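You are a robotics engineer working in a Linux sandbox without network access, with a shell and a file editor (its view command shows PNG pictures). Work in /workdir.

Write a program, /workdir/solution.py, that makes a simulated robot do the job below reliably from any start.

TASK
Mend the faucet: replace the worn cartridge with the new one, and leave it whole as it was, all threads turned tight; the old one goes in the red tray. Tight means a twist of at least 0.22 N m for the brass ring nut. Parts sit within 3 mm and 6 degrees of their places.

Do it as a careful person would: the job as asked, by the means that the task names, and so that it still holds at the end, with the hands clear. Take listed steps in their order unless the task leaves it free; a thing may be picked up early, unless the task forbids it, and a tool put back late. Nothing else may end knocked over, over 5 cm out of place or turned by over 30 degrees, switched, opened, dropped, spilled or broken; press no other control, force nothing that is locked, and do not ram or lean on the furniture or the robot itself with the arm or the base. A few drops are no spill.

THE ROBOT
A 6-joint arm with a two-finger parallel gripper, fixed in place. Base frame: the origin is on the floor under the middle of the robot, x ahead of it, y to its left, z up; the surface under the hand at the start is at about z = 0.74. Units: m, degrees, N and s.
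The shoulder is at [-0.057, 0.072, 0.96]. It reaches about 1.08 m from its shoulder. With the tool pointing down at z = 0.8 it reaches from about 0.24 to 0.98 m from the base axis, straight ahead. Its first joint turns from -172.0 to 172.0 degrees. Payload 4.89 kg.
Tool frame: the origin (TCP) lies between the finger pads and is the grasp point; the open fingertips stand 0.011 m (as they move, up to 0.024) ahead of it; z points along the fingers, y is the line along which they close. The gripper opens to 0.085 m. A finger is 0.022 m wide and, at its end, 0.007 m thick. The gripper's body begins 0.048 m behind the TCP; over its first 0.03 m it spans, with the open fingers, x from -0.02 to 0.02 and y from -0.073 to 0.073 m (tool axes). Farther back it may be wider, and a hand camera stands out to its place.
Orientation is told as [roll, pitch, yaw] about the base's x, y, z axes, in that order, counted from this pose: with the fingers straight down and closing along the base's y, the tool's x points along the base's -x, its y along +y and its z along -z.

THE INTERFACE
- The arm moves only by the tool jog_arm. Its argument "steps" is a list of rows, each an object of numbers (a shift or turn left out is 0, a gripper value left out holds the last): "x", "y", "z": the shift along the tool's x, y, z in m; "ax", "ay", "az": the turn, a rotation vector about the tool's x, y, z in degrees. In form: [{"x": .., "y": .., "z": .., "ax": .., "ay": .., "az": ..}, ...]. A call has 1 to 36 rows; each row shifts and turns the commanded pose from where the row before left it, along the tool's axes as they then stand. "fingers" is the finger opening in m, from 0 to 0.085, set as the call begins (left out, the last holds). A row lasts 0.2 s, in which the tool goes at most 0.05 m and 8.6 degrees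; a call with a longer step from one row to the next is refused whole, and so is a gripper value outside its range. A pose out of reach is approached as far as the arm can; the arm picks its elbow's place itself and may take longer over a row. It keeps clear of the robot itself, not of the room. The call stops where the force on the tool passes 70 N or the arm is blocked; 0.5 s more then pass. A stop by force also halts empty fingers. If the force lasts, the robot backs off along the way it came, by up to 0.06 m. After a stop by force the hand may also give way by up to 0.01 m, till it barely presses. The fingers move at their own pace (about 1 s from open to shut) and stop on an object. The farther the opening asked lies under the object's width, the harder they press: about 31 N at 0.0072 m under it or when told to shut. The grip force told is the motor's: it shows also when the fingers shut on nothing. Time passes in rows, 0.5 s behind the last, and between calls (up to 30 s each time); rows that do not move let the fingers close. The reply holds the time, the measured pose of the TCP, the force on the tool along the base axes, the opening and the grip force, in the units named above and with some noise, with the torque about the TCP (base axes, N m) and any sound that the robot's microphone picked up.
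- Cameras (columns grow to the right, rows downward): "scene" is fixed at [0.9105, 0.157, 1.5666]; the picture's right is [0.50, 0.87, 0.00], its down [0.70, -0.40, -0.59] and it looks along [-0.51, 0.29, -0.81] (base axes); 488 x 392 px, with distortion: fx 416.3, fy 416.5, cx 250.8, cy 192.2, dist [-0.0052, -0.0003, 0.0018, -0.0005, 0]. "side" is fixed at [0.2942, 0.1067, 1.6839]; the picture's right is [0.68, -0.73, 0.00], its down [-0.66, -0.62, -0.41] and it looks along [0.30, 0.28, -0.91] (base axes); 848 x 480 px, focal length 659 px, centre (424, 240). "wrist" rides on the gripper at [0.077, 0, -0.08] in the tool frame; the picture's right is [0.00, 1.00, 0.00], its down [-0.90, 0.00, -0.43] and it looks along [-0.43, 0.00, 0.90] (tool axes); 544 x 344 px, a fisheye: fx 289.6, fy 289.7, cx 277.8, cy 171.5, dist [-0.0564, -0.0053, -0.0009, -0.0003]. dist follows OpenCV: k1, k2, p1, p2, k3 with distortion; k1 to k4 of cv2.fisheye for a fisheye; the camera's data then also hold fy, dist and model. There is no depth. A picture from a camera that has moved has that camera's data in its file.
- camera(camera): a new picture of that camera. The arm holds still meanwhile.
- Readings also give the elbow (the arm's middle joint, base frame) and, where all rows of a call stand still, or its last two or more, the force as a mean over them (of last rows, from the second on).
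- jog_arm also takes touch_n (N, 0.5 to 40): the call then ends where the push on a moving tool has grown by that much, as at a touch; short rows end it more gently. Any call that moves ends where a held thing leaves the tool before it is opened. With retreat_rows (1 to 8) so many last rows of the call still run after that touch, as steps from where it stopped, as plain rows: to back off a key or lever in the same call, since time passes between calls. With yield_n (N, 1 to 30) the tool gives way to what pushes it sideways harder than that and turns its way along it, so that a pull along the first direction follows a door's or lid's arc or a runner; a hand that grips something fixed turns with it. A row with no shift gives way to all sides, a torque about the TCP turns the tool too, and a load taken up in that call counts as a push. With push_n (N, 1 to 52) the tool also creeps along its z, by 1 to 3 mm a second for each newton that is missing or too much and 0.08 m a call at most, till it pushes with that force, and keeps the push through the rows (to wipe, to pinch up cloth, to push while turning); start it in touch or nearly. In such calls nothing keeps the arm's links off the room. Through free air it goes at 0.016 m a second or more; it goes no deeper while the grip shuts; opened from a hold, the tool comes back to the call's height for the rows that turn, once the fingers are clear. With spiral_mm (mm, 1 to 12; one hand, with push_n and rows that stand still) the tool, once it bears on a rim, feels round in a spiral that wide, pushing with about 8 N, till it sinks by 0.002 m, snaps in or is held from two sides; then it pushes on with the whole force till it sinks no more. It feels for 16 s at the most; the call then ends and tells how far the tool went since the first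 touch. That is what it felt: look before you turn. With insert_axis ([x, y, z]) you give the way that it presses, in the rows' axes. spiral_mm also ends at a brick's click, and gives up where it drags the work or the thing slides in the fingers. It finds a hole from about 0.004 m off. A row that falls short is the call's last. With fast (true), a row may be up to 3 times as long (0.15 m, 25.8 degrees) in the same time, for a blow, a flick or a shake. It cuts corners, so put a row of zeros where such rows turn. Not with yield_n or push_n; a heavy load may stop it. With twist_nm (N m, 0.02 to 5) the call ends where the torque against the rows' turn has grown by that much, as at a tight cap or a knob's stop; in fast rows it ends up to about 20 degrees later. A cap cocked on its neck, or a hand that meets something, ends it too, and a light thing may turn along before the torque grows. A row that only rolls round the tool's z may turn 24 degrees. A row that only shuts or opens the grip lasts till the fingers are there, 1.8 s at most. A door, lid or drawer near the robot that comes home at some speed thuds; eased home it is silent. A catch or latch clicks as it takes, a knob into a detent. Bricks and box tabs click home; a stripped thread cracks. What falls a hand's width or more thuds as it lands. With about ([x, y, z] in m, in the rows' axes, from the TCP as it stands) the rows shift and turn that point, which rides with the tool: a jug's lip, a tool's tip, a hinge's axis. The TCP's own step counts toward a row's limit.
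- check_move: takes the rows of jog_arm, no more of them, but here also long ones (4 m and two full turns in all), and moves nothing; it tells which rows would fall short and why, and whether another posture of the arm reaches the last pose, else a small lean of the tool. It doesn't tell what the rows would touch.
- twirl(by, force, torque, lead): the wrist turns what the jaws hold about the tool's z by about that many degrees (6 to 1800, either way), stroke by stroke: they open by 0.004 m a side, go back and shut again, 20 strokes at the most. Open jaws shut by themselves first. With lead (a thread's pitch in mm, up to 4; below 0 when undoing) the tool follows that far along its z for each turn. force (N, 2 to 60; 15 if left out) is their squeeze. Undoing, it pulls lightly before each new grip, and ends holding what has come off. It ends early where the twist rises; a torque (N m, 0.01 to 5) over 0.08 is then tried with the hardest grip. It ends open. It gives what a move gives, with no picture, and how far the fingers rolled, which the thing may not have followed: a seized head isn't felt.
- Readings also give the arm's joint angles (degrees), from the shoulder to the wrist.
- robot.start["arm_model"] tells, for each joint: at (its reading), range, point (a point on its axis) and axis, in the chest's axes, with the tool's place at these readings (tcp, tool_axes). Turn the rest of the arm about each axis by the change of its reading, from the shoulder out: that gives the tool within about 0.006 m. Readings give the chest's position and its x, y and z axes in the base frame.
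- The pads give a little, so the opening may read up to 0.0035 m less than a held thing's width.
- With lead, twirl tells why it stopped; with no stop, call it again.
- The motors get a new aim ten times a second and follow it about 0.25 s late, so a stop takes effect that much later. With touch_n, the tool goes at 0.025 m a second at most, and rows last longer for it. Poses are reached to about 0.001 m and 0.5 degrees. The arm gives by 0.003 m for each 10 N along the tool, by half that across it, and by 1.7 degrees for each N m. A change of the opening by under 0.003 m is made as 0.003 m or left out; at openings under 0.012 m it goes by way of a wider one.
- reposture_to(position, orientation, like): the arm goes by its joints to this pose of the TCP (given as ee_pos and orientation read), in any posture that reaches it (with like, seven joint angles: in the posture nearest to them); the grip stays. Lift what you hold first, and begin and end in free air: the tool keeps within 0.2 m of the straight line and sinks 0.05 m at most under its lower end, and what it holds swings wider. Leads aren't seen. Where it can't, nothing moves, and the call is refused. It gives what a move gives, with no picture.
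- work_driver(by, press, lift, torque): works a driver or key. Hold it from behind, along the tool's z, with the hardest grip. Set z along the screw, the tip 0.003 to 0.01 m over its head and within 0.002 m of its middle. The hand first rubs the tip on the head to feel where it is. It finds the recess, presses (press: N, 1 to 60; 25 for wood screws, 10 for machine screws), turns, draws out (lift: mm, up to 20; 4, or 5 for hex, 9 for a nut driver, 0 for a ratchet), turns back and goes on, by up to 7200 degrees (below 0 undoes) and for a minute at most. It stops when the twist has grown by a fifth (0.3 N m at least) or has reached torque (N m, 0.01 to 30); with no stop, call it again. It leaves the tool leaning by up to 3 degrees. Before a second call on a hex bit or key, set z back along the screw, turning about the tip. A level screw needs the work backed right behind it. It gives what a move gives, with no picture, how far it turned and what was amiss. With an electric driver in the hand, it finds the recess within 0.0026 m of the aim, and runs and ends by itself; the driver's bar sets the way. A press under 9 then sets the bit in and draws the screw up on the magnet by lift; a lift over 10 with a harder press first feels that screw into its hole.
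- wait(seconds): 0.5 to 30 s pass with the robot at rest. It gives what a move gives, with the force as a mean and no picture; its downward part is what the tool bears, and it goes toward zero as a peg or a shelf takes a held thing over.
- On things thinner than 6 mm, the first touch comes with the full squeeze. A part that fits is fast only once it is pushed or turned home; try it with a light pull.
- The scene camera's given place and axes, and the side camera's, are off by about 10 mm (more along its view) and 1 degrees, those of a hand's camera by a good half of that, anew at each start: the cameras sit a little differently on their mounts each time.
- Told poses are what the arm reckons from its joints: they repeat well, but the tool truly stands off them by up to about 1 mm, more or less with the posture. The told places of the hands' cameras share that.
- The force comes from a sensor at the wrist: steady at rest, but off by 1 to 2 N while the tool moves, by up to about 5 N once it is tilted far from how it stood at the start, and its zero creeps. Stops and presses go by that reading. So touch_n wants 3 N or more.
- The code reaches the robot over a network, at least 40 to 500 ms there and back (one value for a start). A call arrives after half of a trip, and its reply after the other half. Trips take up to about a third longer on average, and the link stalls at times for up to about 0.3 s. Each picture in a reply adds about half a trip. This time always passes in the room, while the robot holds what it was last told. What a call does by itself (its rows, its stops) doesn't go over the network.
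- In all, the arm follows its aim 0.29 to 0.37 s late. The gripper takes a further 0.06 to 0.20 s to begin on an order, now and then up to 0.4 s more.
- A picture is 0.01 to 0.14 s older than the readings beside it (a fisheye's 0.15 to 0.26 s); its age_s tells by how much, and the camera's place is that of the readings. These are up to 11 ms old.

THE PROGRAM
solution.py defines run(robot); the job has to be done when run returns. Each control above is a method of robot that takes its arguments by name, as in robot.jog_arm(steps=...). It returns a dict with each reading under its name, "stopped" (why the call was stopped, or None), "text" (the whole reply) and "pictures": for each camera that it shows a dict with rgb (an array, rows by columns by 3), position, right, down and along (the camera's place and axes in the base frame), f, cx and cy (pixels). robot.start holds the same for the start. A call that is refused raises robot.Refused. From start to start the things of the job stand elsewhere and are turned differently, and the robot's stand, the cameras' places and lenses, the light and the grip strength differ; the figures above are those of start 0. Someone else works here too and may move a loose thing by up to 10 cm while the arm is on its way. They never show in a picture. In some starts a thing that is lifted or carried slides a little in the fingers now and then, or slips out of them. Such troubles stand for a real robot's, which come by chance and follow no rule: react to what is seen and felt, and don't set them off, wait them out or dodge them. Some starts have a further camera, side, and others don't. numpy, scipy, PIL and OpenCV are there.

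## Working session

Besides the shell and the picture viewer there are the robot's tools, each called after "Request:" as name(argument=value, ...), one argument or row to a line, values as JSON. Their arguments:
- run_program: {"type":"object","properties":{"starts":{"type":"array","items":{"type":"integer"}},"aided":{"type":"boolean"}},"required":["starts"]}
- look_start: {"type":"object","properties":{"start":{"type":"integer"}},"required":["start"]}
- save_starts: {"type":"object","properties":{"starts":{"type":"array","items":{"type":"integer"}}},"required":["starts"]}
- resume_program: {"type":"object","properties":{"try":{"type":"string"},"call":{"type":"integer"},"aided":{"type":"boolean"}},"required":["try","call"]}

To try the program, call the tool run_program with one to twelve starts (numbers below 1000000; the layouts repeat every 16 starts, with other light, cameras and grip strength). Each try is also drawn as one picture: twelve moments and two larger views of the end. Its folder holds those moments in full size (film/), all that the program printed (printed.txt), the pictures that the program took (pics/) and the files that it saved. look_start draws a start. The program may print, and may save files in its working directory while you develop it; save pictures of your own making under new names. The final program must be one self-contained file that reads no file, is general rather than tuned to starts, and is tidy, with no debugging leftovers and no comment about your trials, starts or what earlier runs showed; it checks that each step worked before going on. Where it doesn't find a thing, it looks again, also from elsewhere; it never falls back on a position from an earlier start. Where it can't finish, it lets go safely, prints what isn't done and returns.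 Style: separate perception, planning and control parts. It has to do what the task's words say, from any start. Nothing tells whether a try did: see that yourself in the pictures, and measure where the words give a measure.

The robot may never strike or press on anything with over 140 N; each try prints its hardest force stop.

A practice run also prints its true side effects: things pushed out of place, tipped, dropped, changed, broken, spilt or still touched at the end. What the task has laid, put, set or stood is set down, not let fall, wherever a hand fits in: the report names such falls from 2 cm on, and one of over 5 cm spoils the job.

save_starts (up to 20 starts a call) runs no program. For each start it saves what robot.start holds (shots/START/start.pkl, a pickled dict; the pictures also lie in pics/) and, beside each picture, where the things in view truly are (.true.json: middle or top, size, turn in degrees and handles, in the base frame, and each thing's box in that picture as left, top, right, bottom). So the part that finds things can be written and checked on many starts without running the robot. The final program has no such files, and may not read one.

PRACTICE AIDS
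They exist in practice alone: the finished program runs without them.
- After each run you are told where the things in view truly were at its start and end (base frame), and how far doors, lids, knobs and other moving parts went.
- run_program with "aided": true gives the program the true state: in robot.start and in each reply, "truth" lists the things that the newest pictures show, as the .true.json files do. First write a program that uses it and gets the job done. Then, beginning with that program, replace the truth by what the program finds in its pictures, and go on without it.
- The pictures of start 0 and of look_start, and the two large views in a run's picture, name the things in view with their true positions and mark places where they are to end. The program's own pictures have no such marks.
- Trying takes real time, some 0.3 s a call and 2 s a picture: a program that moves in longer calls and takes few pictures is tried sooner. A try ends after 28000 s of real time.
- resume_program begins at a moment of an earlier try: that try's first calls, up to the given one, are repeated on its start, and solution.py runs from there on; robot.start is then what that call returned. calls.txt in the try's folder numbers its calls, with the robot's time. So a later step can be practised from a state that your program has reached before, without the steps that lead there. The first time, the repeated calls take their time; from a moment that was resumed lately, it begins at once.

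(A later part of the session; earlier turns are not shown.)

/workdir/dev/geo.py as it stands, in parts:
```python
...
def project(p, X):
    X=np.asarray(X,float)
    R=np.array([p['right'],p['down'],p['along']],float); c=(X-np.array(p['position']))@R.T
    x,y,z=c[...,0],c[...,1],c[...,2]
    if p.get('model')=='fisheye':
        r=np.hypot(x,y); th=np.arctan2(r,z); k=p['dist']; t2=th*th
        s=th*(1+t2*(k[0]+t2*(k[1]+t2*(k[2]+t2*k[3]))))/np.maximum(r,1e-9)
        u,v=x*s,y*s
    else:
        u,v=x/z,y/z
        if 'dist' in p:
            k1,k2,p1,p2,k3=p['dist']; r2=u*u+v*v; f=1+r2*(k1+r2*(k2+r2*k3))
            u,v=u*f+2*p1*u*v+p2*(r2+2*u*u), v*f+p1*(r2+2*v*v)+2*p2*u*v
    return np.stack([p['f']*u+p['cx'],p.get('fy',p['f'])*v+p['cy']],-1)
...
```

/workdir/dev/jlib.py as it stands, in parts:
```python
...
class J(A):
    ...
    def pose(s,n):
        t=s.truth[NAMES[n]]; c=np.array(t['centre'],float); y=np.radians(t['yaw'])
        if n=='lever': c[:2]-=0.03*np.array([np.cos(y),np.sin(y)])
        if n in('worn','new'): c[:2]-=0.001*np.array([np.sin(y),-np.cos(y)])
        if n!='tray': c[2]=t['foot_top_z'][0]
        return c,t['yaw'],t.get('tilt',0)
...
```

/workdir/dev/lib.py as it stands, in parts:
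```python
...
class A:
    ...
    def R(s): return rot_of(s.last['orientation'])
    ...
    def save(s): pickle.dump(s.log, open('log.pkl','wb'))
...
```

```bash
cd /workdir; head -45 runs/014_start5/printed.txt | cut -c1-150
```

```text
[start] t=265 z=0.878 F=[-1.1, 0.9, 1.1] Tz=0.0 gap=0.0092 taken
   HAND gripped nut [-0.4 -0.1 23.6] yaw 90.2 tilt 0
   HAND lifted nut [-0.2  0.4 27.1] yaw 90.2 tilt 0
   HAND brought nut [ 0.1  0.6 27.4] yaw 89.7 tilt 1
TRIAL nut 0.001 0 0 z 0.8591 F [-0.7, 0.4, 1.1] xy [ 0.3 -0.6]
TRIAL nut 0.002 0 0 z 0.8644 F [-0.5, 0.4, -1.1] xy [2.  0.6]
TRIAL nut 0.003 0 0 z 0.8647 F [-1.3, 0.5, -0.7] xy [2.3 0.4]
TRIAL nut 0 0.0015 0 z 0.8672 F [-0.4, 0.3, 0.4] xy [-0.3  1.6]
TRIAL nut 0 0 0 z 0.8622 F [-0.4, 0.4, 0.4] xy [ 0.  -0.5]
   HAND stroke nut [ 0.7 -0.2 30.1] yaw 90.0 tilt 0
-90.0 [0.6372 0.5293 0.8611] [0.0, 0.2, 2.8] [-0.12, 0.1, 0.04] None 316.1
   HAND stroke nut [ 0.3 -0.2 28.2] yaw 179.9 tilt 0
-89.9 [0.6372 0.5297 0.8582] [-0.4, -0.6, 3.8] [-0.08, 0.18, 0.03] None 326.7
   HAND stroke nut [ 0.5 -0.2 25.9] yaw -89.8 tilt 0
-90.2 [0.6372 0.5296 0.8549] [0.8, 0.7, 2.3] [-0.24, -0.01, 0.03] None 337.1
   HAND stroke nut [ 0.8 -0.1 23.4] yaw 0.0 tilt 0
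-90.0 [0.6371 0.5293 0.8514] [-1.4, 0.3, 5.6] [-0.26, -0.13, 0.06] None 348.3
   HAND stroke nut [-0.  -0.1 21. ] yaw 81.5 tilt 0
164.5 [0.6368 0.5298 0.849 ] [1.4, 4.0, -0.3] [0.03, -0.13, -0.55] stopped in row 3: the torque grew by the amount asked; the commanded pose is now th
   twist 167.5 -0.1
   twist 167.2 0.23
   twist 166.8 0.17
   twist 166.4 0.14
   twist 166.0 0.14
   twist 165.3 0.07
   twist 164.9 0.08
   twist 164.5 0.09
   twist 164.0 -0.06
   twist 163.4 0.21
   twist 162.9 0.07
   twist 162.2 -0.17
   twist 161.6 -0.03
   twist 161.1 -0.06
   HAND tight nut [ 0.  -0.4 21.7] yaw 84.9 tilt 0
   HAND gripped dome [-0.4 -0.1 25.9] yaw 0.4 tilt 0
   HAND lifted dome [-0.1 -0.4 25.9] yaw 0.4 tilt 0
   HAND brought dome [-0.5  0.4 26. ] yaw -0.1 tilt 0
TRIAL dome 0.001 0 0 z 0.8685 F [0.2, 0.7, -0.5] xy [0.5 0.4]
TRIAL dome 0.002 0 0 z 0.87 F [0.0, 0.6, 0.4] xy [2.6 0.2]
TRIAL dome 0.003 0 0 z 0.8701 F [0.2, 0.4, 0.6] xy [3.1 0. ]
TRIAL dome 0 0.002 0 z 0.8698 F [0.5, 0.5, 0.5] xy [0.1 2.1]
TRIAL dome 0 0 0 z 0.852 F [0.1, 0.7, 0.6] xy [-0.6  0.1]
   HAND gripped lever [-0.7  0.1 26.4] yaw -0.1 tilt 0
   HAND lifted lever [-0.2  0.4 26.3] yaw -0.1 tilt 0
   HAND brought lever [-0.6  0.  27.3] yaw -1.0 tilt 0
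```

```bash
cd /workdir; cat > dev/show.py <<'EOF'
import pickle,sys,cv2,numpy as np
def load(run): return pickle.load(open(f'/workdir/runs/{run}/log.pkl','rb'))
def mont(ims,cols,sc=1.0,out='/workdir/tmp/m.png'):
    ims=[cv2.resize(np.ascontiguousarray(i),None,fx=sc,fy=sc,interpolation=cv2.INTER_CUBIC if sc>1 else cv2.INTER_AREA) for i in ims]
    ims=[i if i.ndim==3 else np.dstack([i]*3) for i in ims]
    h=max(i.shape[0] for i in ims); w=max(i.shape[1] for i in ims)
    M=np.zeros((h*((len(ims)+cols-1)//cols),w*cols,3),np.uint8)
    for k,i in enumerate(ims): M[k//cols*h:k//cols*h+i.shape[0],k%cols*w:k%cols*w+i.shape[1]]=i
    cv2.imwrite(out,M[...,::-1])
EOF
python3 - <<'EOF'
import sys; sys.path.insert(0,'/workdir/dev')
from show import *
L=load('012_start5')
ims=[d['pictures']['wrist']['rgb'] for t,d in L if t in('survey',)][::2]+[d['pictures']['wrist']['rgb'] for t,d in L if t in('faucet',)][:2]+[d['pictures']['wrist']['rgb'] for t,d in L if t in('left_lever','left_dome','left_nut')][:3]
mont(ims,3,1.0)
EOF
```

```text
(no output)
```

View /workdir/tmp/m.png

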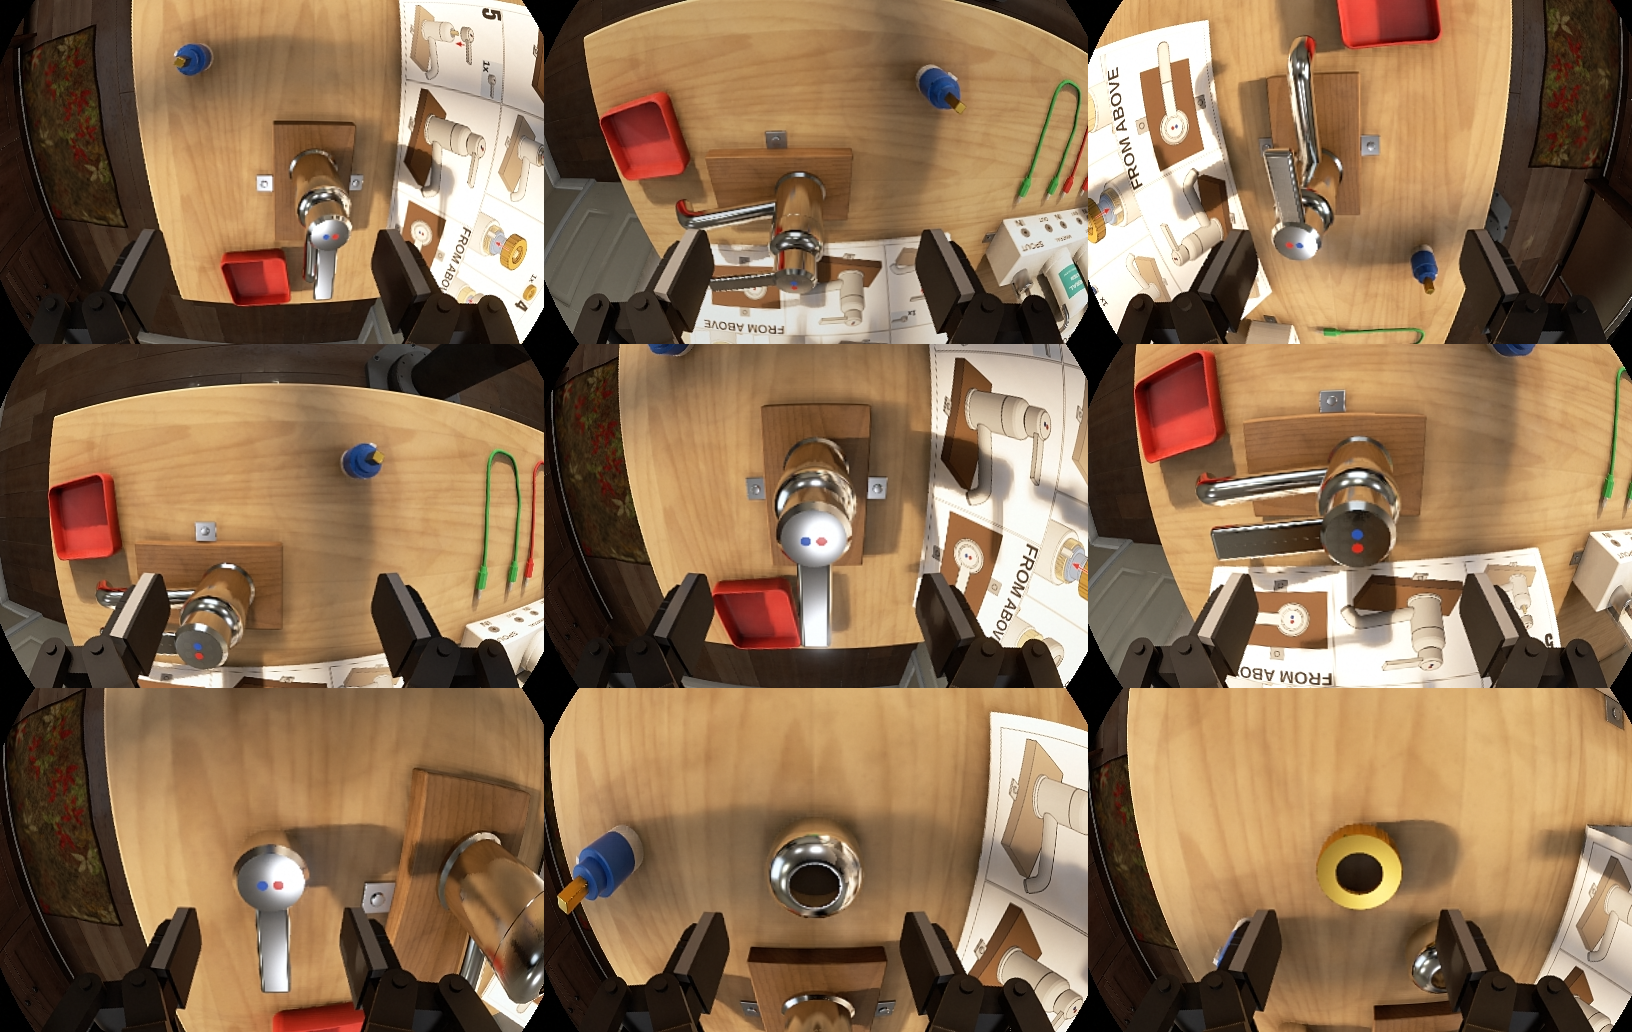

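```bash
mkdir -p /workdir/src; cd /workdir; cat > src/00_head.py <<'EOF'
"""Replaces the cartridge of a single-lever faucet.

Perception calibrates the hand camera on the table's grain and finds every part by
fitting its outline to the pictures.  Planning chooses resting places, grips and routes.
Control moves the arm and feels each part home.  Job runs the steps and checks each one.
Units are m, degrees and N, in the robot's base frame unless said otherwise.
"""
from dataclasses import dataclass, field
from functools import lru_cache

import cv2
import numpy as np
from scipy import ndimage
from scipy.optimize import least_squares
from scipy.spatial.transform import Rotation

UP = np.array([0.0, 0.0, 1.0])
TABLE_GUESS = 0.74


class Trouble(Exception):
    """A step could not be done."""


def turn(axis, degrees):
    return Rotation.from_euler(axis, degrees, degrees=True).as_matrix()


def heading(degrees):
    return np.array([np.cos(np.radians(degrees)), np.sin(np.radians(degrees)), 0.0])


def bearing(vector):
    return np.degrees(np.arctan2(vector[1], vector[0]))


def wrap(degrees, period=360.0):
    return (degrees + period / 2) % period - period / 2


def at_height(point, z):
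    return np.array([point[0], point[1], z], float)


def unit(vectors):
    return vectors / np.maximum(np.linalg.norm(vectors, axis=-1, keepdims=True), 1e-12)


def apart(a, b):
    """Distance between two points as seen from above."""
    return float(np.hypot(a[0] - b[0], a[1] - b[1]))

EOF
cat > src/20_camera.py <<'EOF'

# ---------------------------------------------------------------- perception: cameras

class View:
    """A picture with its camera.  `mount` corrects the camera's told pose."""

    def __init__(self, picture, mount=np.zeros(6)):
        self.picture = picture
        self.rgb = np.asarray(picture["rgb"])
        self.focal = np.array([picture["f"], picture.get("fy", picture["f"])], float)
        self.centre = np.array([picture["cx"], picture["cy"]], float) - 0.5
        self.fisheye = picture.get("model") == "fisheye"
        self.dist = np.asarray(picture.get("dist", np.zeros(5)), float)
        told = np.array([picture["right"], picture["down"], picture["along"]], float).T
        self.told_axes = Rotation.from_matrix(told).as_matrix()
        self.set_mount(mount)
        self.usable = np.ones(self.rgb.shape[:2], bool)

    def set_mount(self, mount):
        self.position = np.asarray(self.picture["position"], float) + self.told_axes @ mount[:3]
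        self.axes = self.told_axes @ Rotation.from_rotvec(mount[3:]).as_matrix()

    def _radius(self, angle):
        return angle * np.polyval(np.append(self.dist[3::-1], 1.0), angle * angle)

    def project(self, points):
        local = (np.asarray(points) - self.position) @ self.axes
        if self.fisheye:
            side = np.maximum(np.hypot(local[..., 0], local[..., 1]), 1e-9)
            angle = np.minimum(np.arctan2(side, local[..., 2]), 1.4)
            flat = local[..., :2] * (self._radius(angle) / side)[..., None]
        else:
            flat = local[..., :2] / np.maximum(local[..., 2:], 1e-3)
            squared = np.minimum((flat ** 2).sum(-1, keepdims=True), 2.0)
            flat = flat * (1 + self.dist[0] * squared + self.dist[1] * squared ** 2)
        return flat * self.focal + self.centre

    def rays(self, pixels):
        flat = (np.asarray(pixels, float) - self.centre) / self.focal
        if self.fisheye:
            radius = np.maximum(np.linalg.norm(flat, axis=-1, keepdims=True), 1e-9)
            angle = radius
            for _ in range(8):
                angle = angle * radius / self._radius(angle)
            local = np.concatenate([flat / radius * np.sin(angle), np.cos(angle)], -1)
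        else:
            local = unit(np.concatenate([flat, np.ones_like(flat[..., :1])], -1))
        return local @ self.axes.T

    def on_plane(self, pixels, z):
        rays = self.rays(pixels)
        return self.position + rays * (z - self.position[2]) / np.minimum(rays[..., 2:], -1e-3)

    def hide_hand(self, tcp, tool, gap):
        """Marks as unusable the pixels of the fingers and of the lens's dark rim."""
        rows, columns = np.indices(self.usable.shape)
        reach = np.hypot(*((np.dstack([columns, rows]) - self.centre) / self.focal).T).T
        hidden = (reach > 0.9).astype(np.uint8)
        tip = fingertip(gap) + 0.002
        for side in (-1, 1):
            for inner, outer, back, front, half in ((gap / 2 - 0.001, gap / 2 + 0.010, -0.02, tip, 0.013),
                                                    (gap / 2 - 0.001, gap / 2 + 0.022, -0.04, tip - 0.02, 0.016),
                                                    (0.0, gap / 2 + 0.05, -0.06, tip - 0.04, 0.021)):
                corners = np.array([(x, side * y, z) for x in (-half, half)
                                    for y in np.linspace(inner, outer, 4) for z in (back, front)])
                hull = cv2.convexHull(self.project(tcp + corners @ tool.T).astype(np.int32))
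                cv2.fillConvexPoly(hidden, hull, 1)
        self.usable = cv2.dilate(hidden, np.ones((5, 5), np.uint8)) == 0

    def sample(self, image, points, border=0.0):
        """The values of a picture-sized array at a 2-d array of points."""
        pixels = self.project(points).astype(np.float32)
        return cv2.remap(image, pixels[..., 0], pixels[..., 1], cv2.INTER_LINEAR,
                         borderMode=cv2.BORDER_CONSTANT, borderValue=border)

    def sees(self, points):
        return self.sample(self.usable.astype(np.float32), points) > 0.99


class Grid:
    """Square cells on the table: rows run along y, columns along x."""

    def __init__(self, middle, half_x, half_y, cell):
        self.cell = cell
        self.origin = np.array([middle[0] - half_x, middle[1] - half_y])
        self.shape = (int(2 * half_y / cell) + 1, int(2 * half_x / cell) + 1)

    def point(self, column, row, z):
        x, y = self.origin[0] + self.cell * np.asarray(column), self.origin[1] + self.cell * np.asarray(row)
        return np.stack(np.broadcast_arrays(x, y, z), -1)

    def points(self, z):
        rows, columns = np.indices(self.shape)
        return self.point(columns, rows, z)

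    def index(self, points):
        """Column and row, not rounded."""
        return (np.asarray(points)[..., :2] - self.origin) / self.cell

    def read(self, values, points):
        column, row = np.moveaxis(self.index(points), -1, 0)
        return ndimage.map_coordinates(values, [np.atleast_1d(row), np.atleast_1d(column)], order=1)


def grain_map(view, grid, z):
    """The table's fine texture from above, without shading, and where it is seen."""
    points = grid.points(z)
    grey = np.log(view.sample(view.rgb.astype(np.float32), points).mean(-1) + 8)
    seen = view.sees(points) & (np.linalg.norm(points - view.position, axis=-1) < 1.6 * (view.position[2] - z))
    grain = cv2.GaussianBlur(grey, (0, 0), 1.0) - cv2.GaussianBlur(grey, (0, 0), 4.0)
    return np.tanh(grain / 0.03) * seen, ndimage.binary_erosion(seen, iterations=6)


def grain_matches(first, second, grid, z, search):
    """Pairs of table points at which two grain maps look alike, and how sharply."""
    (a, a_seen), (b, b_seen) = first, second
    half, found = 18, []
    both = ndimage.minimum_filter(a_seen & b_seen, 2 * half + 1)
    edge = half + search
    for row in range(edge, grid.shape[0] - edge, half):
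        for column in range(edge, grid.shape[1] - edge, half):
            if not both[row, column]:
                continue
            patch = a[row - half:row + half + 1, column - half:column + half + 1]
            window = b[row - edge:row + edge + 1, column - edge:column + edge + 1]
            score = cv2.matchTemplate(window, patch, cv2.TM_CCOEFF_NORMED)
            _, best, _, (u, v) = cv2.minMaxLoc(score)
            if best < 0.5 or not (0 < u < 2 * search and 0 < v < 2 * search):
                continue
            s = score[v - 1:v + 2, u - 1:u + 2].astype(float)
            cross = (s[0, 2] + s[2, 0] - s[0, 0] - s[2, 2]) / 4
            curve = np.array([[2 * s[1, 1] - s[1, 0] - s[1, 2], cross], [cross, 2 * s[1, 1] - s[0, 1] - s[2, 1]]])
            if np.linalg.eigvalsh(curve)[0] < 0.003:
                continue
            step = np.clip(np.linalg.solve(curve, [(s[1, 2] - s[1, 0]) / 2, (s[2, 1] - s[0, 1]) / 2]), -1, 1)
            found.append((grid.point(column, row, z),
                          grid.point(column + u - search + step[0], row + v - search + step[1], z),
                          np.linalg.cholesky(curve / np.trace(curve)).T))
    return [np.array(part) for part in zip(*found)]


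def calibrate(views, middle):
    """The hand camera's mount and the table's height that make the views of the table agree.

    Also returns the number of table patches that then agree to within half a millimetre.
    """
    grid = Grid(middle, 0.30, 0.22, 0.001)
    prior = np.array([0, 0, 0, 0, 0, 0, TABLE_GUESS])
    spread = np.array([0.006, 0.006, 0.006, 0.012, 0.012, 0.012, 0.005])
    estimate, agreeing = prior, 0
    for search, tolerance in ((28, 0.003), (8, 0.0008), (3, 0.0003)):
        maps = [grain_map(view, grid, estimate[6]) for view in views]
        pairs = []
        for i, j in zip(*np.triu_indices(len(views), 1)):
            found = grain_matches(maps[i], maps[j], grid, estimate[6], search)
            if found:
                pairs.append((views[i], views[j], views[i].project(found[0]), views[j].project(found[1]), found[2]))
        if not pairs:
            break

        def misfit(guess):
            for view in views:
                view.set_mount(guess[:6])
            gaps = [np.einsum("nij,nj->ni", weight, (a.on_plane(in_a, guess[6]) - b.on_plane(in_b, guess[6]))[:, :2])
                    for a, b, in_a, in_b, weight in pairs]
            return np.append(np.concatenate(gaps) / tolerance, (guess - prior) / spread)

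        estimate = least_squares(misfit, estimate, loss="cauchy", x_scale=spread, max_nfev=25).x
        agreeing = int((np.hypot(*misfit(estimate)[:-7].reshape(-1, 2).T) * tolerance < 0.0005).sum())
    return estimate[:6], float(estimate[6]), agreeing

EOF
cat > src/10_parts.py <<'EOF'

def fingertip(gap):
    """How far the fingertips stand ahead of the TCP at this opening."""
    return np.sqrt(0.0572 ** 2 - (gap / 2 - 0.005) ** 2) - 0.0325
EOF
cat > dev/t_cal.py <<'EOF'
import sys,time,glob; sys.path.insert(0,'/workdir/dev')
from show import *
exec(''.join(open(f).read() for f in sorted(glob.glob('/workdir/src/*.py'))))
np.set_printoptions(precision=2,suppress=True,linewidth=170)
def tool_of(d): return Rotation.from_euler('xyz',d['orientation'],degrees=True).as_matrix()@np.diag([-1.,1,-1])
def mkview(d,mount=np.zeros(6)):
    v=View(d['pictures']['wrist'],mount); v.hide_hand(np.array(d['ee_pos']),tool_of(d),d['finger_gap']); return v
def tr(d): return {t['name']:t for t in d['truth']}
def cal(run,sel=None):
    L=load(run); F=tr(L[0][1])['chrome dome cover']['centre']
    V=[mkview(d) for t,d in L if t=='survey']
    if sel: V=[V[i] for i in sel]
    t=time.time(); m,z,n=calibrate(V,np.array(F)+[-0.05,-0.05,0])
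    print(run,sel,m[:3]*1000,np.degrees(m[3:]),round(z,4),n,round(time.time()-t,1))
    return m,z
if __name__=='__main__':
    for run in ('011_start1','012_start2','012_start5'):
        m,z=cal(run); cal(run,[0,2,4,6,7]); cal(run,[1,3,5,6]);cal(run,[0,1,2,3,4])
EOF
python3 dev/t_cal.py
```

```text
011_start1 None [ 0.87  1.4  14.41] [ 0.62 -0.72 -0.08] 0.7397 2614 6.2
011_start1 [0, 2, 4, 6, 7] [ 0.62  1.18 14.75] [ 0.56 -0.68 -0.11] 0.7399 1026 2.4
011_start1 [1, 3, 5, 6] [ 1.3   2.2  13.43] [ 0.8  -0.76  0.21] 0.74 561 1.7
011_start1 [0, 1, 2, 3, 4] [ 0.51  1.21 15.88] [ 0.56 -0.66 -0.14] 0.7402 902 2.8
012_start2 None [ 0.61 -1.6  -6.57] [0.19 0.31 0.09] 0.7387 2424 6.7
012_start2 [0, 2, 4, 6, 7] [ 1.15 -1.16 -6.16] [0.24 0.24 0.12] 0.7388 936 2.7
012_start2 [1, 3, 5, 6] [ 0.85 -1.85 -7.31] [0.15 0.28 0.42] 0.74 551 1.8
012_start2 [0, 1, 2, 3, 4] [ 0.69 -2.24 -2.88] [0.05 0.3  0.24] 0.7394 888 2.8
012_start5 None [ 2.44 -0.07  4.86] [0.16 0.45 0.1 ] 0.7389 3579 6.5
012_start5 [0, 2, 4, 6, 7] [ 2.41 -0.11  5.1 ] [0.15 0.46 0.09] 0.7389 1245 2.6
012_start5 [1, 3, 5, 6] [2.33 0.04 5.39] [0.17 0.45 0.03] 0.7389 769 1.7
012_start5 [0, 1, 2, 3, 4] [ 2.77 -0.33  4.27] [0.17 0.4  0.17] 0.738 1358 2.8
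```

```bash
cd /workdir; cat > dev/t_dots.py <<'EOF'
from t_cal import *
def dot(v,X,ch):
    uv=v.project(X); u0,v0=np.round(uv).astype(int); r=int(0.0045*290/np.linalg.norm(X-v.position))+1
    p=v.rgb[v0-r:v0+r+1,u0-r:u0+r+1].astype(float)
    if p.shape[:2]!=(2*r+1,2*r+1): return None
    s=(p[...,0]-p[...,1]) if ch==0 else (p[...,2]-p[...,0])
    lo=np.percentile(s,30); 
    if s.max()-lo<25: return None
    w=np.clip(s-(lo+s.max())/2,0,None); c=ndimage.center_of_mass(w); return np.array([u0-r+c[1],v0-r+c[0]])
for run in ('011_start1','012_start2','012_start5'):
    m,z=cal(run); L=load(run); F=np.array(tr(L[0][1])['chrome dome cover']['centre'])
    V=[mkview(d,m) for t,d in L if t in('survey','faucet')]
    P=[]
    for ch,dy in ((0,0.0045),(2,-0.0045)):
        X=np.array([F[0],F[1]+dy,0.888])
        for it in range(3):
            obs=[(v,dot(v,X,ch)) for v in V if v.sees(X[None,None])[0,0]]; obs=[o for o in obs if o[1] is not None]
            r=least_squares(lambda X:np.concatenate([v.project(X)-u for v,u in obs]),X,loss='soft_l1',x_scale=1e-3); X=r.x
        print('  ',len(obs),(X-[F[0],F[1],0.888])*1000,np.abs(r.fun).round(1).tolist())
EOF
cd dev; python3 t_dots.py
```

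```text
011_start1 None [ 0.87  1.4  14.41] [ 0.62 -0.72 -0.08] 0.7397 2614 6.3
   8 [0.77 3.22 0.03] [0.0, 0.1, 0.3, 0.0, 0.2, 0.0, 0.3, 0.4, 0.6, 1.0, 0.1, 1.6, 0.2, 0.4, 0.1, 0.3]
   8 [ 0.76 -5.03  0.26] [0.3, 0.3, 0.4, 0.1, 0.1, 0.0, 0.2, 0.5, 0.4, 1.2, 1.0, 0.8, 0.1, 0.8, 0.0, 0.3]
012_start2 None [ 0.61 -1.6  -6.57] [0.19 0.31 0.09] 0.7387 2424 6.5
   6 [0.1  4.38 0.05] [0.0, 0.1, 0.5, 0.0, 0.2, 0.1, 0.3, 0.2, 0.2, 0.2, 0.4, 0.0]
   6 [-0.02 -3.79  0.14] [0.0, 0.1, 0.6, 0.3, 0.1, 0.0, 0.6, 0.0, 0.1, 0.1, 0.3, 0.2]
012_start5 None [ 2.44 -0.07  4.86] [0.16 0.45 0.1 ] 0.7389 3579 6.3
   6 [0.24 3.86 0.24] [0.6, 0.1, 0.2, 0.2, 0.3, 0.4, 0.3, 0.4, 0.2, 0.4, 0.1, 0.4]
   7 [ 0.16 -4.22  0.23] [0.6, 0.1, 0.2, 0.2, 0.4, 0.1, 0.4, 0.3, 0.4, 0.1, 0.2, 0.4, 0.1, 0.3]
```

```bash
cd /workdir; cat > src/10_parts.py <<'EOF'

# ---------------------------------------------------------------- the parts and the hand

def fingertip(gap):
    """How far the fingertips stand ahead of the TCP at this opening."""
    return np.sqrt(0.0572 ** 2 - (gap / 2 - 0.005) ** 2) - 0.0325


class Lathe:
    """A solid of revolution about z; its (radius, z) profile in mm runs anticlockwise."""

    def __init__(self, profile, spacing=2.5):
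        self.profile = np.array(profile, np.float32)
        self.spacing = spacing
        self.section = np.zeros((4 * int(self.profile[:, 1].max()) + 12, 4 * int(self.profile[:, 0].max()) + 12), np.uint8)
        cv2.fillPoly(self.section, [np.round(4 * self.profile + (0, 4)).astype(np.int32)], 1)

    def inside(self, points):
        row = np.clip(np.round(4000 * points[..., 2]).astype(int) + 4, 0, self.section.shape[0] - 1)
        column = np.minimum(np.round(4000 * np.hypot(points[..., 0], points[..., 1])).astype(int), self.section.shape[1] - 1)
        return self.section[row, column] > 0

    def edges(self):
        """Rows of: point, tangent, and the normals of the two faces that meet there."""
        sides = np.roll(self.profile, -1, 0) - self.profile
        normals = unit(sides[:, ::-1] * (1, -1))
        rows = []

        def spun(flat, angles):
            return np.stack(np.broadcast_arrays(flat[0] * np.cos(angles), flat[0] * np.sin(angles), flat[1]), -1)

        for corner, side, before, normal in zip(self.profile, sides, np.roll(normals, 1, 0), normals):
            angles = np.linspace(0, 2 * np.pi, int(2 * np.pi * corner[0] / self.spacing), endpoint=False)
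            rows.append([spun(corner / 1000, angles), spun((1, 0), angles + np.pi / 2),
                         spun(before, angles), spun(normal, angles)])
            angles, count = np.arange(48) * np.pi / 24, int(round(np.linalg.norm(side) / self.spacing))
            for share in (np.arange(count) + 0.5) / max(count, 1) if abs(normal[0]) > 0.1 and corner[0] else ():
                rows.append([spun((corner + share * side) / 1000, angles), spun(unit(side), angles),
                             spun(normal, angles - np.pi / 48), spun(normal, angles + np.pi / 48)])
        return np.concatenate([np.stack(row, 1) for row in rows])


class Block:
    """A box of this middle and size in mm, its x axis raised by `rise`."""

    def __init__(self, middle, size, rise=0.0, spacing=2.5):
        self.middle, self.half = np.array(middle) / 1000, np.array(size) / 2000
        self.axes = turn("y", -rise)
        self.spacing = spacing / 1000

    def inside(self, points):
        return (np.abs((points - self.middle) @ self.axes) < self.half).all(-1)

    def edges(self):
        rows = []
        for along in range(3):
            u, v = (along + 1) % 3, (along + 2) % 3
            count = max(1, int(2 * self.half[along] / self.spacing))
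            for share in (np.arange(count) + 0.5) * 2 / count - 1:
                for a, b in ((1, 1), (1, -1), (-1, 1), (-1, -1)):
                    tangent, first, second = self.axes[:, along], a * self.axes[:, u], b * self.axes[:, v]
                    point = self.middle + share * self.half[along] * tangent + self.half[u] * first + self.half[v] * second
                    rows.append([point, tangent, first, second])
        return np.array(rows)


class Shape:
    """A union of solids, in a frame at the middle of the part's foot."""

    def __init__(self, *solids):
        self.solids = solids
        self.points, self.tangents, first, second = np.concatenate([s.edges() for s in solids]).transpose(1, 0, 2)
        self.faces = np.stack([first, second])
        self.crease = (first * second).sum(-1) < np.cos(np.radians(35))
        self.low, self.high = self.points.min(0), self.points.max(0)

    def inside(self, points):
        return np.any([solid.inside(points) for solid in self.solids], 0)

    def outline(self, eye):
        """Points and tangents of the creases and the silhouette that an eye at this place sees."""
        sight = unit(eye - self.points)
        front = (self.faces * sight).sum(-1) > 0
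        drawn = np.flatnonzero((front[0] != front[1]) | (self.crease & front[0]))
        start = self.points[drawn] + 0.0007 * unit(self.faces[:, drawn].sum(0))
        path = start[:, None] + sight[drawn, None] * (np.arange(1, 19)[:, None] ** 1.35 * 0.0012)
        drawn = drawn[~self.inside(path).any(1)]
        return self.points[drawn], self.tangents[drawn]


LEVER = Shape(Lathe([(0, 0), (19, 0), (20, 23), (17.5, 27), (0, 27)]), Block((48, 0, 26), (65, 16, 6), rise=12))
DOME = Shape(Lathe([(24.5, 0), (26.5, 0), (26.5, 19), (25.3, 24), (22.5, 28), (19, 30.3), (15, 31), (15, 29), (24.5, 19)]))
NUT = Shape(Lathe([(20.5, 0), (23, 0), (23, 16), (12.7, 16), (12.7, 13), (20.5, 13)]))
CARTRIDGE = Shape(Lathe([(0, 0), (17.5, 0), (17.5, 42), (12, 42), (12, 52), (0, 52)]),
                  Block((0, 0, 65), (9.2, 9.2, 26)), Block((0, -18.5, 33), (6, 2.5, 10)))
BOARD = Shape(Block((40, 0, 8), (165, 96, 16), spacing=5), Block((40, 59, 1), (22, 22, 2), spacing=4), Block((40, -59, 1), (22, 22, 2), spacing=4))
EOF
cat > dev/t_ov.py <<'EOF'
from t_cal import *
import os
def calc(run):
    f=f'/workdir/tmp/cal_{run}.npy'
    if not os.path.exists(f):
        m,z=cal(run); np.save(f,np.append(m,z))
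    c=np.load(f); return c[:6],c[6]
NAMES=dict(lever='chrome lever',dome='chrome dome cover',nut='brass ring nut',worn='worn cartridge',new='new cartridge',tray='red tray')
SH=dict(lever=LEVER,dome=DOME,nut=NUT,worn=CARTRIDGE,new=CARTRIDGE)
def tpose(d,n):
    t=tr(d).get(NAMES[n])
    if t is None: return None
    c=np.array(t['centre'],float); y=t['yaw']
    if n=='lever': c-=0.03*heading(y)
    if n in('worn','new'): c-=0.001*heading(y-90)
    c[2]=t['foot_top_z'][0]
    return c,turn('z',y)
def overlay(v,shape,p,R,half=0.05,size=400,mid=None):
    mid=p+R@((shape.low+shape.high)/2) if mid is None else mid
    c=v.project(mid); r=half*v.focal[0]/np.linalg.norm(mid-v.position); s=size/2/r
    M=np.array([[s,0,size/2-s*c[0]],[0,s,size/2-s*c[1]]]); im=cv2.warpAffine(v.rgb,M,(size,size),flags=cv2.INTER_CUBIC)
    P,T=shape.outline((v.position-p)@R)
    for u in v.project(p+P@R.T): cv2.circle(im,tuple(np.round((u*s+M[:,2])*8).astype(int).tolist()),9,(0,255,0),-1,cv2.LINE_AA,3)
    return im
if __name__=='__main__':
    run='012_start5'; m,z=calc(run); L=load(run); ims=[]
    def get(tag,k=0): return [d for t,d in L if t==tag][k]
    for tag,k,n,h in (('faucet',1,'lever',0.06),('survey',2,'lever',0.06),('hand_lever',0,'lever',0.04),('left_dome',0,'dome',0.04),('hand_dome',0,'dome',0.04),('survey',2,'dome',0.045),('left_nut',0,'nut',0.035),('hand_nut',0,'nut',0.035),('newview',1,'new',0.04),('newview',2,'new',0.04),('left_dome',0,'new',0.05)):
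        d=get(tag,k); ims.append(overlay(mkview(d,m),SH[n],*tpose(d,n),half=h))
    d=get('survey',6); p,R=tpose(d,'dome'); ims.append(overlay(mkview(d,m),BOARD,at_height(p,0.74),R,half=0.1))
    mont(ims,4)
EOF
cd dev; python3 t_ov.py
```

```text
012_start5 None [ 2.44 -0.07  4.86] [0.16 0.45 0.1 ] 0.7389 3579 6.2
```

View /workdir/tmp/m.png

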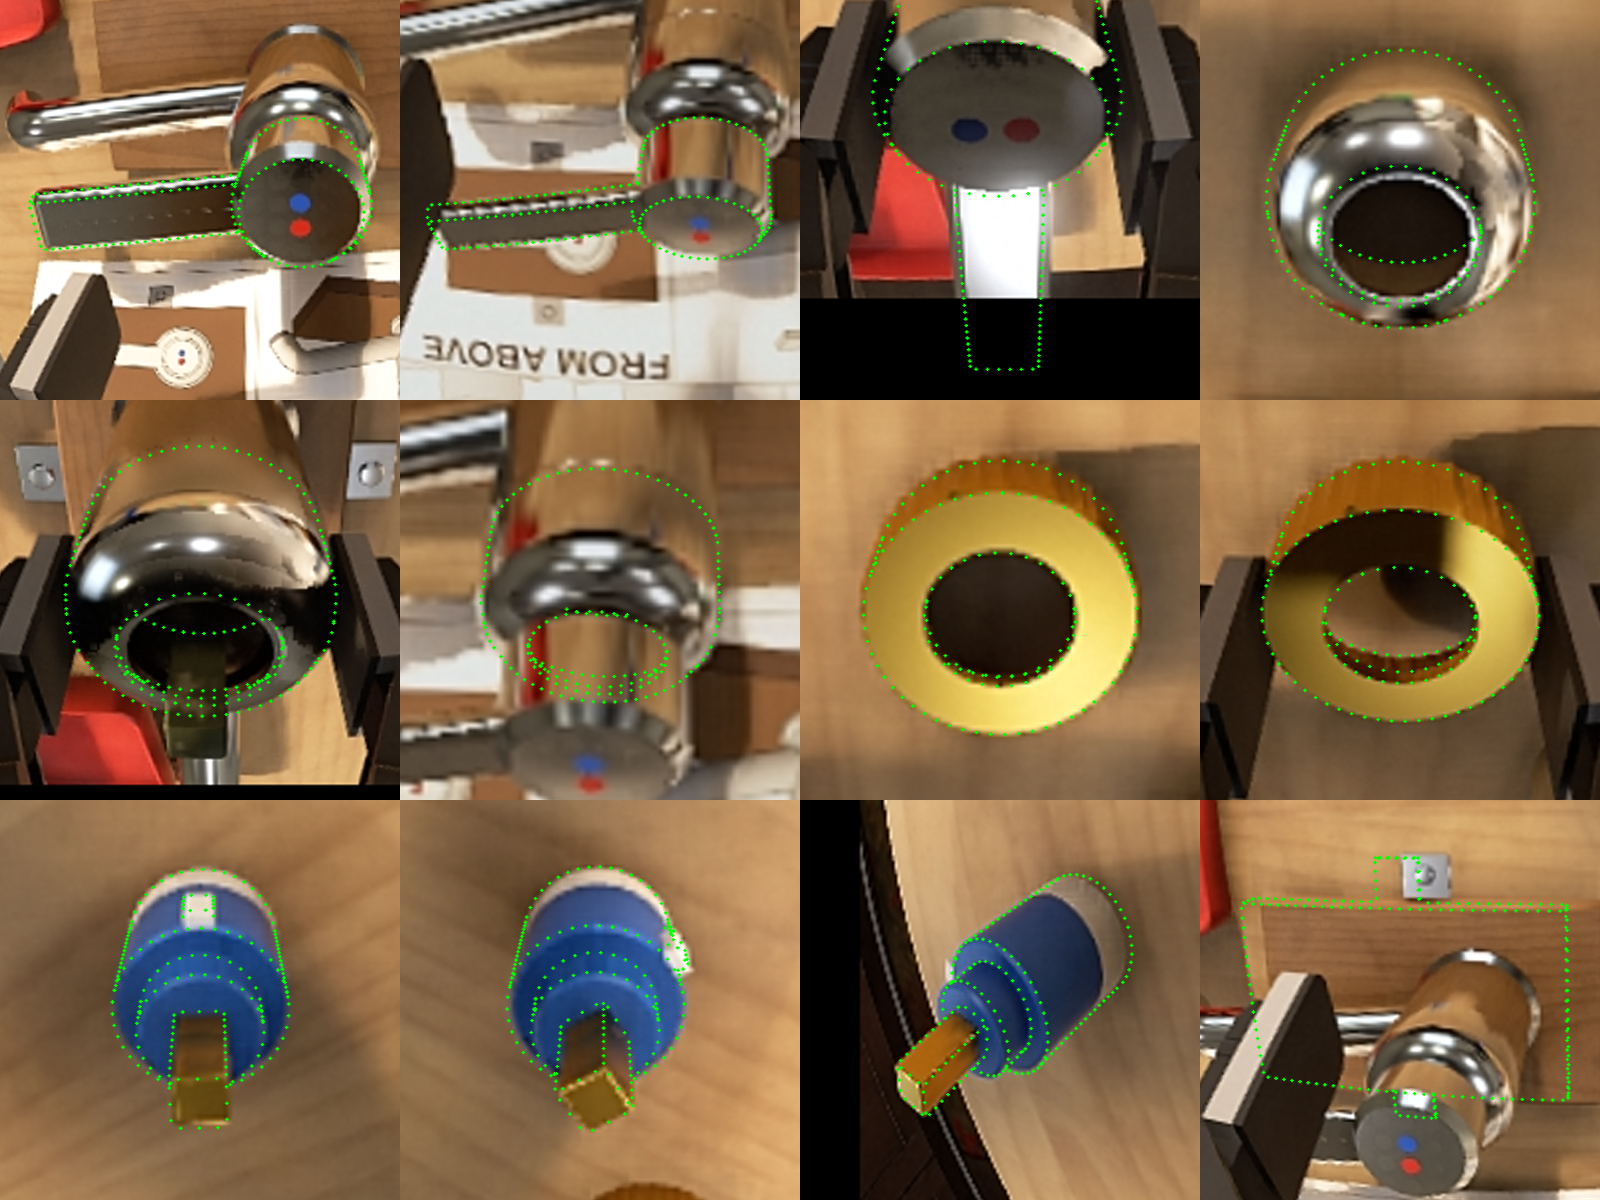

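```bash
cd /workdir; cat > src/30_fit.py <<'EOF'

# ---------------------------------------------------------------- perception: outlines

@dataclass
class Pose:
    """Where a shape stands, and the share of its outline that the pictures bear out."""
    position: np.ndarray
    axes: np.ndarray = field(default_factory=lambda: np.eye(3))
    score: float = 0.0

    @property
    def yaw(self):
        return bearing(self.axes[:, 0])

    @property
    def tilt(self):
        return np.degrees(np.arccos(np.clip(self.axes[2, 2], -1, 1)))

    def place(self, points):
        return self.position + np.asarray(points) @ self.axes.T

    def local(self, points):
        return (np.asarray(points) - self.position) @ self.axes

    def moved(self, step, pivot):
        """After a shift step[:3] and a turn step[3:] (radians) about the pivot."""
        spin = Rotation.from_rotvec(step[3:]).as_matrix()
        return Pose(pivot + spin @ (self.position - pivot) + step[:3], spin @ self.axes)


def drawn_outline(view, shape, pose):
    """The outline's points in the room, their pixels, and its normals in the picture."""
    points, tangents = shape.outline(pose.local(view.position))
    points = pose.place(points)
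    pixels = view.project(points)
    along = unit(view.project(points + 0.0005 * tangents @ pose.axes.T) - pixels)
    return points, pixels, along[:, ::-1] * (1, -1)


def sweep(shape, pose, shifts, views):
    """A rough outline score of the shape for each of these small shifts from its pose."""
    total, count = np.zeros(len(shifts)), np.zeros(len(shifts))
    for view in views:
        _, pixels, normals = drawn_outline(view, shape, pose)
        pixels, normals = pixels[::2], normals[::2]
        middle = pose.place(shape.middle)
        spots = np.round(pixels + (view.project(middle + shifts) - view.project(middle))[:, None]).astype(int)
        column, row = np.clip(spots[..., 0], 0, view.rgb.shape[1] - 1), np.clip(spots[..., 1], 0, view.rgb.shape[0] - 1)
        bins = np.round(np.arctan2(normals[:, 1], normals[:, 0]) / np.pi * EDGE_BINS).astype(int) % EDGE_BINS
        usable = view.usable[row, column]
        total += (view.broad_edges[bins, row, column] * usable).sum(1)
        count += 0.2 * len(pixels) + 0.8 * usable.sum(1)
    return total / np.maximum(count, 1)


def nearest_edges(view, shape, pose, reach):
    """For each usable outline point: the point, the picture's edge near it, its normal, offset and strength."""
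    points, pixels, normals = drawn_outline(view, shape, pose)
    usable = view.sees(points[None])[0] if len(points) else []
    points, pixels, normals = points[usable], pixels[usable], normals[usable]
    if not len(points):
        return points, pixels, normals, np.zeros(0), np.zeros(0)
    offsets = np.arange(-reach - 0.5, reach + 0.75, 0.5)
    edge = view.edge_across(pixels[:, None] + offsets[:, None] * normals[:, None], normals[:, None])
    before, here, after = edge[:, :-2], edge[:, 1:-1], edge[:, 2:]
    strength = here / (here + EDGE_CONTRAST) * ((here >= before) & (here > after))
    pick = np.arange(len(points)), (strength * np.exp(-0.5 * (offsets[1:-1] / reach) ** 2)).argmax(1)
    offset = offsets[1:-1][pick[1]] + 0.25 * np.clip(
        (after - before)[pick] / np.maximum((2 * here - before - after)[pick], 1e-9), -1, 1)
    return points, pixels + offset[:, None] * normals, normals, offset, strength[pick]


def outline_score(shape, pose, views):
    found = [nearest_edges(view, shape, pose, 2.0) for view in views]
    offset, strength = (np.concatenate([f[k] for f in found]) for k in (3, 4))
    return float((strength * np.exp(-0.5 * (offset / 1.0) ** 2)).sum() / max(len(offset), 50))


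def fit_outline(shape, start, views, spread, frame=np.eye(3), reaches=(5, 4, 3, 2, 2)):
    """The pose near `start` that fits the pictures best.

    `spread` tells how far it may be off: along (mm) and about (degrees) the axes of `frame`.
    """
    pivot = start.place(shape.middle)
    basis = np.kron(np.eye(2), frame) * np.append(np.array(spread[:3]) / 1000, np.radians(spread[3:]))
    amounts = np.zeros(6)
    for reach in reaches:
        pose = start.moved(basis @ amounts, pivot)
        slopes, misses, weights = [], [], []
        for view in views:
            points, edges, normals, offset, strength = nearest_edges(view, shape, pose, reach)
            shifted = [points + step[:3] + np.cross(step[3:], points - pivot) for step in 0.01 * basis.T]
            slopes.append(((view.project(shifted) - view.project(points)) * normals).sum(-1).T / 0.01)
            misses.append(offset)
            weights.append(strength ** 2)
        slopes, misses, weights = np.concatenate(slopes), np.concatenate(misses), np.concatenate(weights)
        step = np.zeros(6)
        for _ in range(4):
            trust = 0.5 * weights / (1 + ((misses - slopes @ step) / (0.35 * reach)) ** 2)
            step = np.linalg.solve((slopes.T * trust) @ slopes + np.eye(6), (slopes.T * trust) @ misses - amounts)
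        amounts += step
    pose = start.moved(basis @ amounts, pivot)
    pose.score = outline_score(shape, pose, views)
    return pose

EOF
python3 - <<'EOF'
s=open('src/20_camera.py').read()
s=s.replace('''class View:''','''EDGE_BINS = 12
EDGE_CONTRAST = 0.03


class View:''')
s=s.replace('''        return self.sample(self.usable.astype(np.float32), points) > 0.99
''','''        return self.sample(self.usable.astype(np.uint8) * 255, points) == 255

    @cached_property
    def _slopes(self):
        """The structure tensor of the colours, relative to the brightness around."""
        smooth = cv2.GaussianBlur(self.rgb.astype(np.float32), (0, 0), 0.8)
        light = 8 * (cv2.GaussianBlur(smooth.mean(-1), (0, 0), 3.0) + 30)[..., None]
        dx, dy = cv2.Sobel(smooth, -1, 1, 0) / light, cv2.Sobel(smooth, -1, 0, 1) / light
        return np.dstack([(dx * dx).sum(-1), (dx * dy).sum(-1), (dy * dy).sum(-1)])

    @staticmethod
    def _across(tensor, normals):
        x, y = normals[..., 0], normals[..., 1]
        across = np.maximum(tensor[..., 0] * x * x + 2 * tensor[..., 1] * x * y + tensor[..., 2] * y * y, 0)
        return np.maximum(np.sqrt(across) - 1.5 * np.sqrt(np.maximum(tensor[..., 0] + tensor[..., 2] - across, 0)), 0)

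    def edge_across(self, pixels, normals):
        """The strength of edges with these normals at a 2-d array of pixels."""
        pixels = pixels.astype(np.float32)
        return self._across(cv2.remap(self._slopes, pixels[..., 0], pixels[..., 1], cv2.INTER_LINEAR), normals)

    @cached_property
    def broad_edges(self):
        """One map for each direction of how near and how clear such an edge is."""
        maps = []
        for angle in np.arange(EDGE_BINS) * 180 / EDGE_BINS:
            edge = self._across(self._slopes, heading(angle)).astype(np.float32)
            maps.append(cv2.GaussianBlur(cv2.dilate(edge / (edge + EDGE_CONTRAST), np.ones((3, 3))), (0, 0), 1.0))
        return np.array(maps)
''')
s=s.replace('''        self.usable = np.ones(self.rgb.shape[:2], bool)
''','''        self.usable = np.pad(np.ones(np.subtract(self.rgb.shape[:2], 4), bool), 2)
''').replace("self.usable = cv2.dilate(","self.usable &= cv2.dilate(")
open('src/20_camera.py','w').write(s)
s=open('src/00_head.py').read().replace('import lru_cache','import cached_property'); open('src/00_head.py','w').write(s)
s=open('src/10_parts.py').read().replace('''        self.low, self.high = self.points.min(0), self.points.max(0)
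''','''        self.low, self.high = self.points.min(0), self.points.max(0)
        self.middle = np.array([0.0, 0.0, self.high[2] / 2])
'''); open('src/10_parts.py','w').write(s)
EOF
cat > dev/t_dims.py <<'EOF'
from t_ov import *
B=dict(
lever=(lambda q:Shape(Lathe([(0,0),(q[0],0),(q[1],q[2]),(q[3],q[4]),(0,q[4])]),Block((q[5],0,q[6]),(q[7],q[8],q[9]),rise=q[10])),[19,19.5,22,17.5,27,48,26,63,16,5,11]),
dome=(lambda q:Shape(Lathe([(24.5,0),(q[0],0),(q[0],q[1]),(q[2],q[3]),(q[4],q[5]),(q[6],31),(q[7],31),(q[7],29),(24.5,19)])),[26.3,18,25,23,21,28,16,14]),
nut=(lambda q:Shape(Lathe([(20.5,0),(q[0],0),(q[0],q[1]),(q[2],q[1]),(q[2],q[3]),(20.5,q[3])])),[23,16,12.7,13]),
new=(lambda q:Shape(Lathe([(0,0),(q[0],0),(q[0],q[1]),(q[2],q[1]),(q[2],q[3]),(0,q[3])]),Block((0,0,(q[3]+q[4])/2),(q[5],q[5],q[4]-q[3])),Block((0,-q[6],q[7]),(q[8],3,q[9]))),[17.5,42,12,52,78,9.2,18.3,33,6,10]),
board=(lambda q:Shape(Block((q[0],0,q[1]/2),(q[2],q[3],q[1]),spacing=5),Block((q[4],q[5],1),(q[6],q[7],2),spacing=4),Block((q[4],-q[5],1),(q[6],q[7],2),spacing=4)),[30,16,165,96,18,59,22,22]))
for n in sys.argv[1:]:
    groups=[]
    for run in ('011_start1','012_start2','012_start5'):
        m,z=calc(run); L=load(run); G={}
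        for t,d in L:
            if 'wrist' not in d['pictures']: continue
            if n=='board':
                if t not in('survey','faucet'): continue
                tp=(at_height(tr(L[0][1])['chrome dome cover']['centre'],0.74),np.eye(3))
            else:
                if t.startswith('hand') or t=='slip': continue
                tp=tpose(d,n)
                if tp is None or (tp[0][2]>0.745 and n!='lever'): continue
            v=mkview(d,m); mid=tp[0]+[0,0,0.015]
            if v.sees(mid[None,None])[0,0] and np.linalg.norm(mid-v.position)<(0.26 if n!='board' else 0.5): G.setdefault(tuple(np.round(tp[0],3)),(Pose(*tp),[]))[1].append(v)
        groups+=[(p,V[:5]) for p,V in G.values() if len(V)>1]
    make,q=B[n]; q=np.array(q,float); print(n,[len(V) for p,V in groups])
    for it,st in enumerate([4,2,1,1,.5,.25] if n=='board' else [1,1,0.5,0.25]):
        sh=make(q); P=[fit_outline(sh,p,V,(.5,.5,.3,.1,.1,1 if n in('lever','new') else .1)) for p,V in groups]
        f=lambda q:(lambda sh:np.mean([outline_score(sh,p,V) for p,(_,V) in zip(P,groups)]))(make(q))
        best=f(q)
        for i in range(len(q)):
            c=[q+np.eye(len(q))[i]*s*st for s in((-2,-1,1,2) if n=='board' else (-1,1))]; sc=[f(x) for x in c]
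            if max(sc)>best+0.001: best=max(sc); q=c[int(np.argmax(sc))]
        print('  ',round(best,3),q)
    print('  ',[((p.position-g[0].position)*1000).round(1).tolist()+[round(p.score,2)] for p,g in zip(P,groups)])
EOF
cd dev; (python3 t_dims.py lever nut board > ../tmp/o1.txt 2>&1 &) ; python3 t_dims.py dome new; sleep 20; cat ../tmp/o1.txt
```

```text
011_start1 None [ 0.87  1.4  14.41] [ 0.62 -0.72 -0.08] 0.7397 2596 6.9
012_start2 None [ 0.6  -1.63 -6.57] [0.18 0.31 0.09] 0.7387 2417 7.6
dome [5, 5]
   0.463 [27.3 17.  25.  24.  22.  28.  16.  13. ]
   0.509 [27.3 16.  25.  24.  22.  28.  16.  13. ]
   0.511 [27.3 16.  24.5 24.  22.  28.  16.  13. ]
   0.524 [27.3  16.   24.5  24.25 22.   28.   16.   12.75]
   [[-0.0, -0.1, 0.1, 0.46], [0.1, 0.5, 0.2, 0.56]]
new [5, 5]
   0.513 [16.5 42.  12.  53.  77.   9.2 18.3 34.   6.  10. ]
   0.52 [16.5 42.  12.  53.  77.   9.2 18.3 34.   6.  10. ]
   0.545 [17.  41.5 12.  53.  77.   8.7 18.8 34.5  6.  10. ]
   0.547 [17.   41.25 12.   53.   77.    8.7  18.8  34.5   6.   10.  ]
   [[0.2, 0.1, -0.1, 0.51], [-0.3, -0.2, 0.0, 0.58]]
011_start1 None [ 0.87  1.4  14.41] [ 0.62 -0.72 -0.08] 0.7397 2596 7.2
012_start2 None [ 0.6  -1.63 -6.57] [0.18 0.31 0.09] 0.7387 2417 7.0
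lever [5, 4, 5, 2, 5, 2]
   0.459 [19.  19.5 21.  16.5 26.  48.  26.  63.  16.   4.  11. ]
   0.466 [19.  19.5 21.  16.5 26.  48.  26.  63.  16.   4.  11. ]
   0.485 [19.5 20.  21.  17.  26.  48.  26.  63.  16.   4.  11. ]
   0.498 [19.5 20.  21.  17.  26.  48.  26.  63.  16.   4.  11. ]
   [[0.4, -0.7, -0.2, 0.52], [1.5, -0.6, -0.4, 0.49], [-0.2, 0.3, -0.0, 0.46], [0.7, 0.3, -0.0, 0.42], [0.0, -0.0, 0.0, 0.61], [0.1, 0.3, -0.2, 0.5]]
nut [4, 5]
   0.661 [23.  16.  12.7 14. ]
   0.661 [23.  16.  12.7 14. ]
   0.661 [23.  16.  12.7 14. ]
   0.663 [23.25 16.   12.7  13.75]
   [[0.1, 0.1, -0.2, 0.65], [-0.3, -0.1, -0.2, 0.67]]
board [5, 5, 5]
   0.406 [ 30.  16. 165.  96.  26.  59.  22.  22.]
   0.421 [ 30.  16. 165.  96.  26.  61.  24.  22.]
   0.44 [ 29.  16. 165.  97.  26.  61.  24.  22.]
   0.451 [ 29.  16. 165.  98.  26.  61.  24.  22.]
   0.465 [ 28.5  16.5 165.   98.5  26.   61.   24.   21.5]
   0.466 [ 28.5   16.5  165.    98.75  26.    61.25  24.    21.5 ]
   [[0.0, -0.9, -0.1, 0.5], [-0.3, -0.4, -0.0, 0.45], [-0.6, 0.5, -0.1, 0.44]]
```

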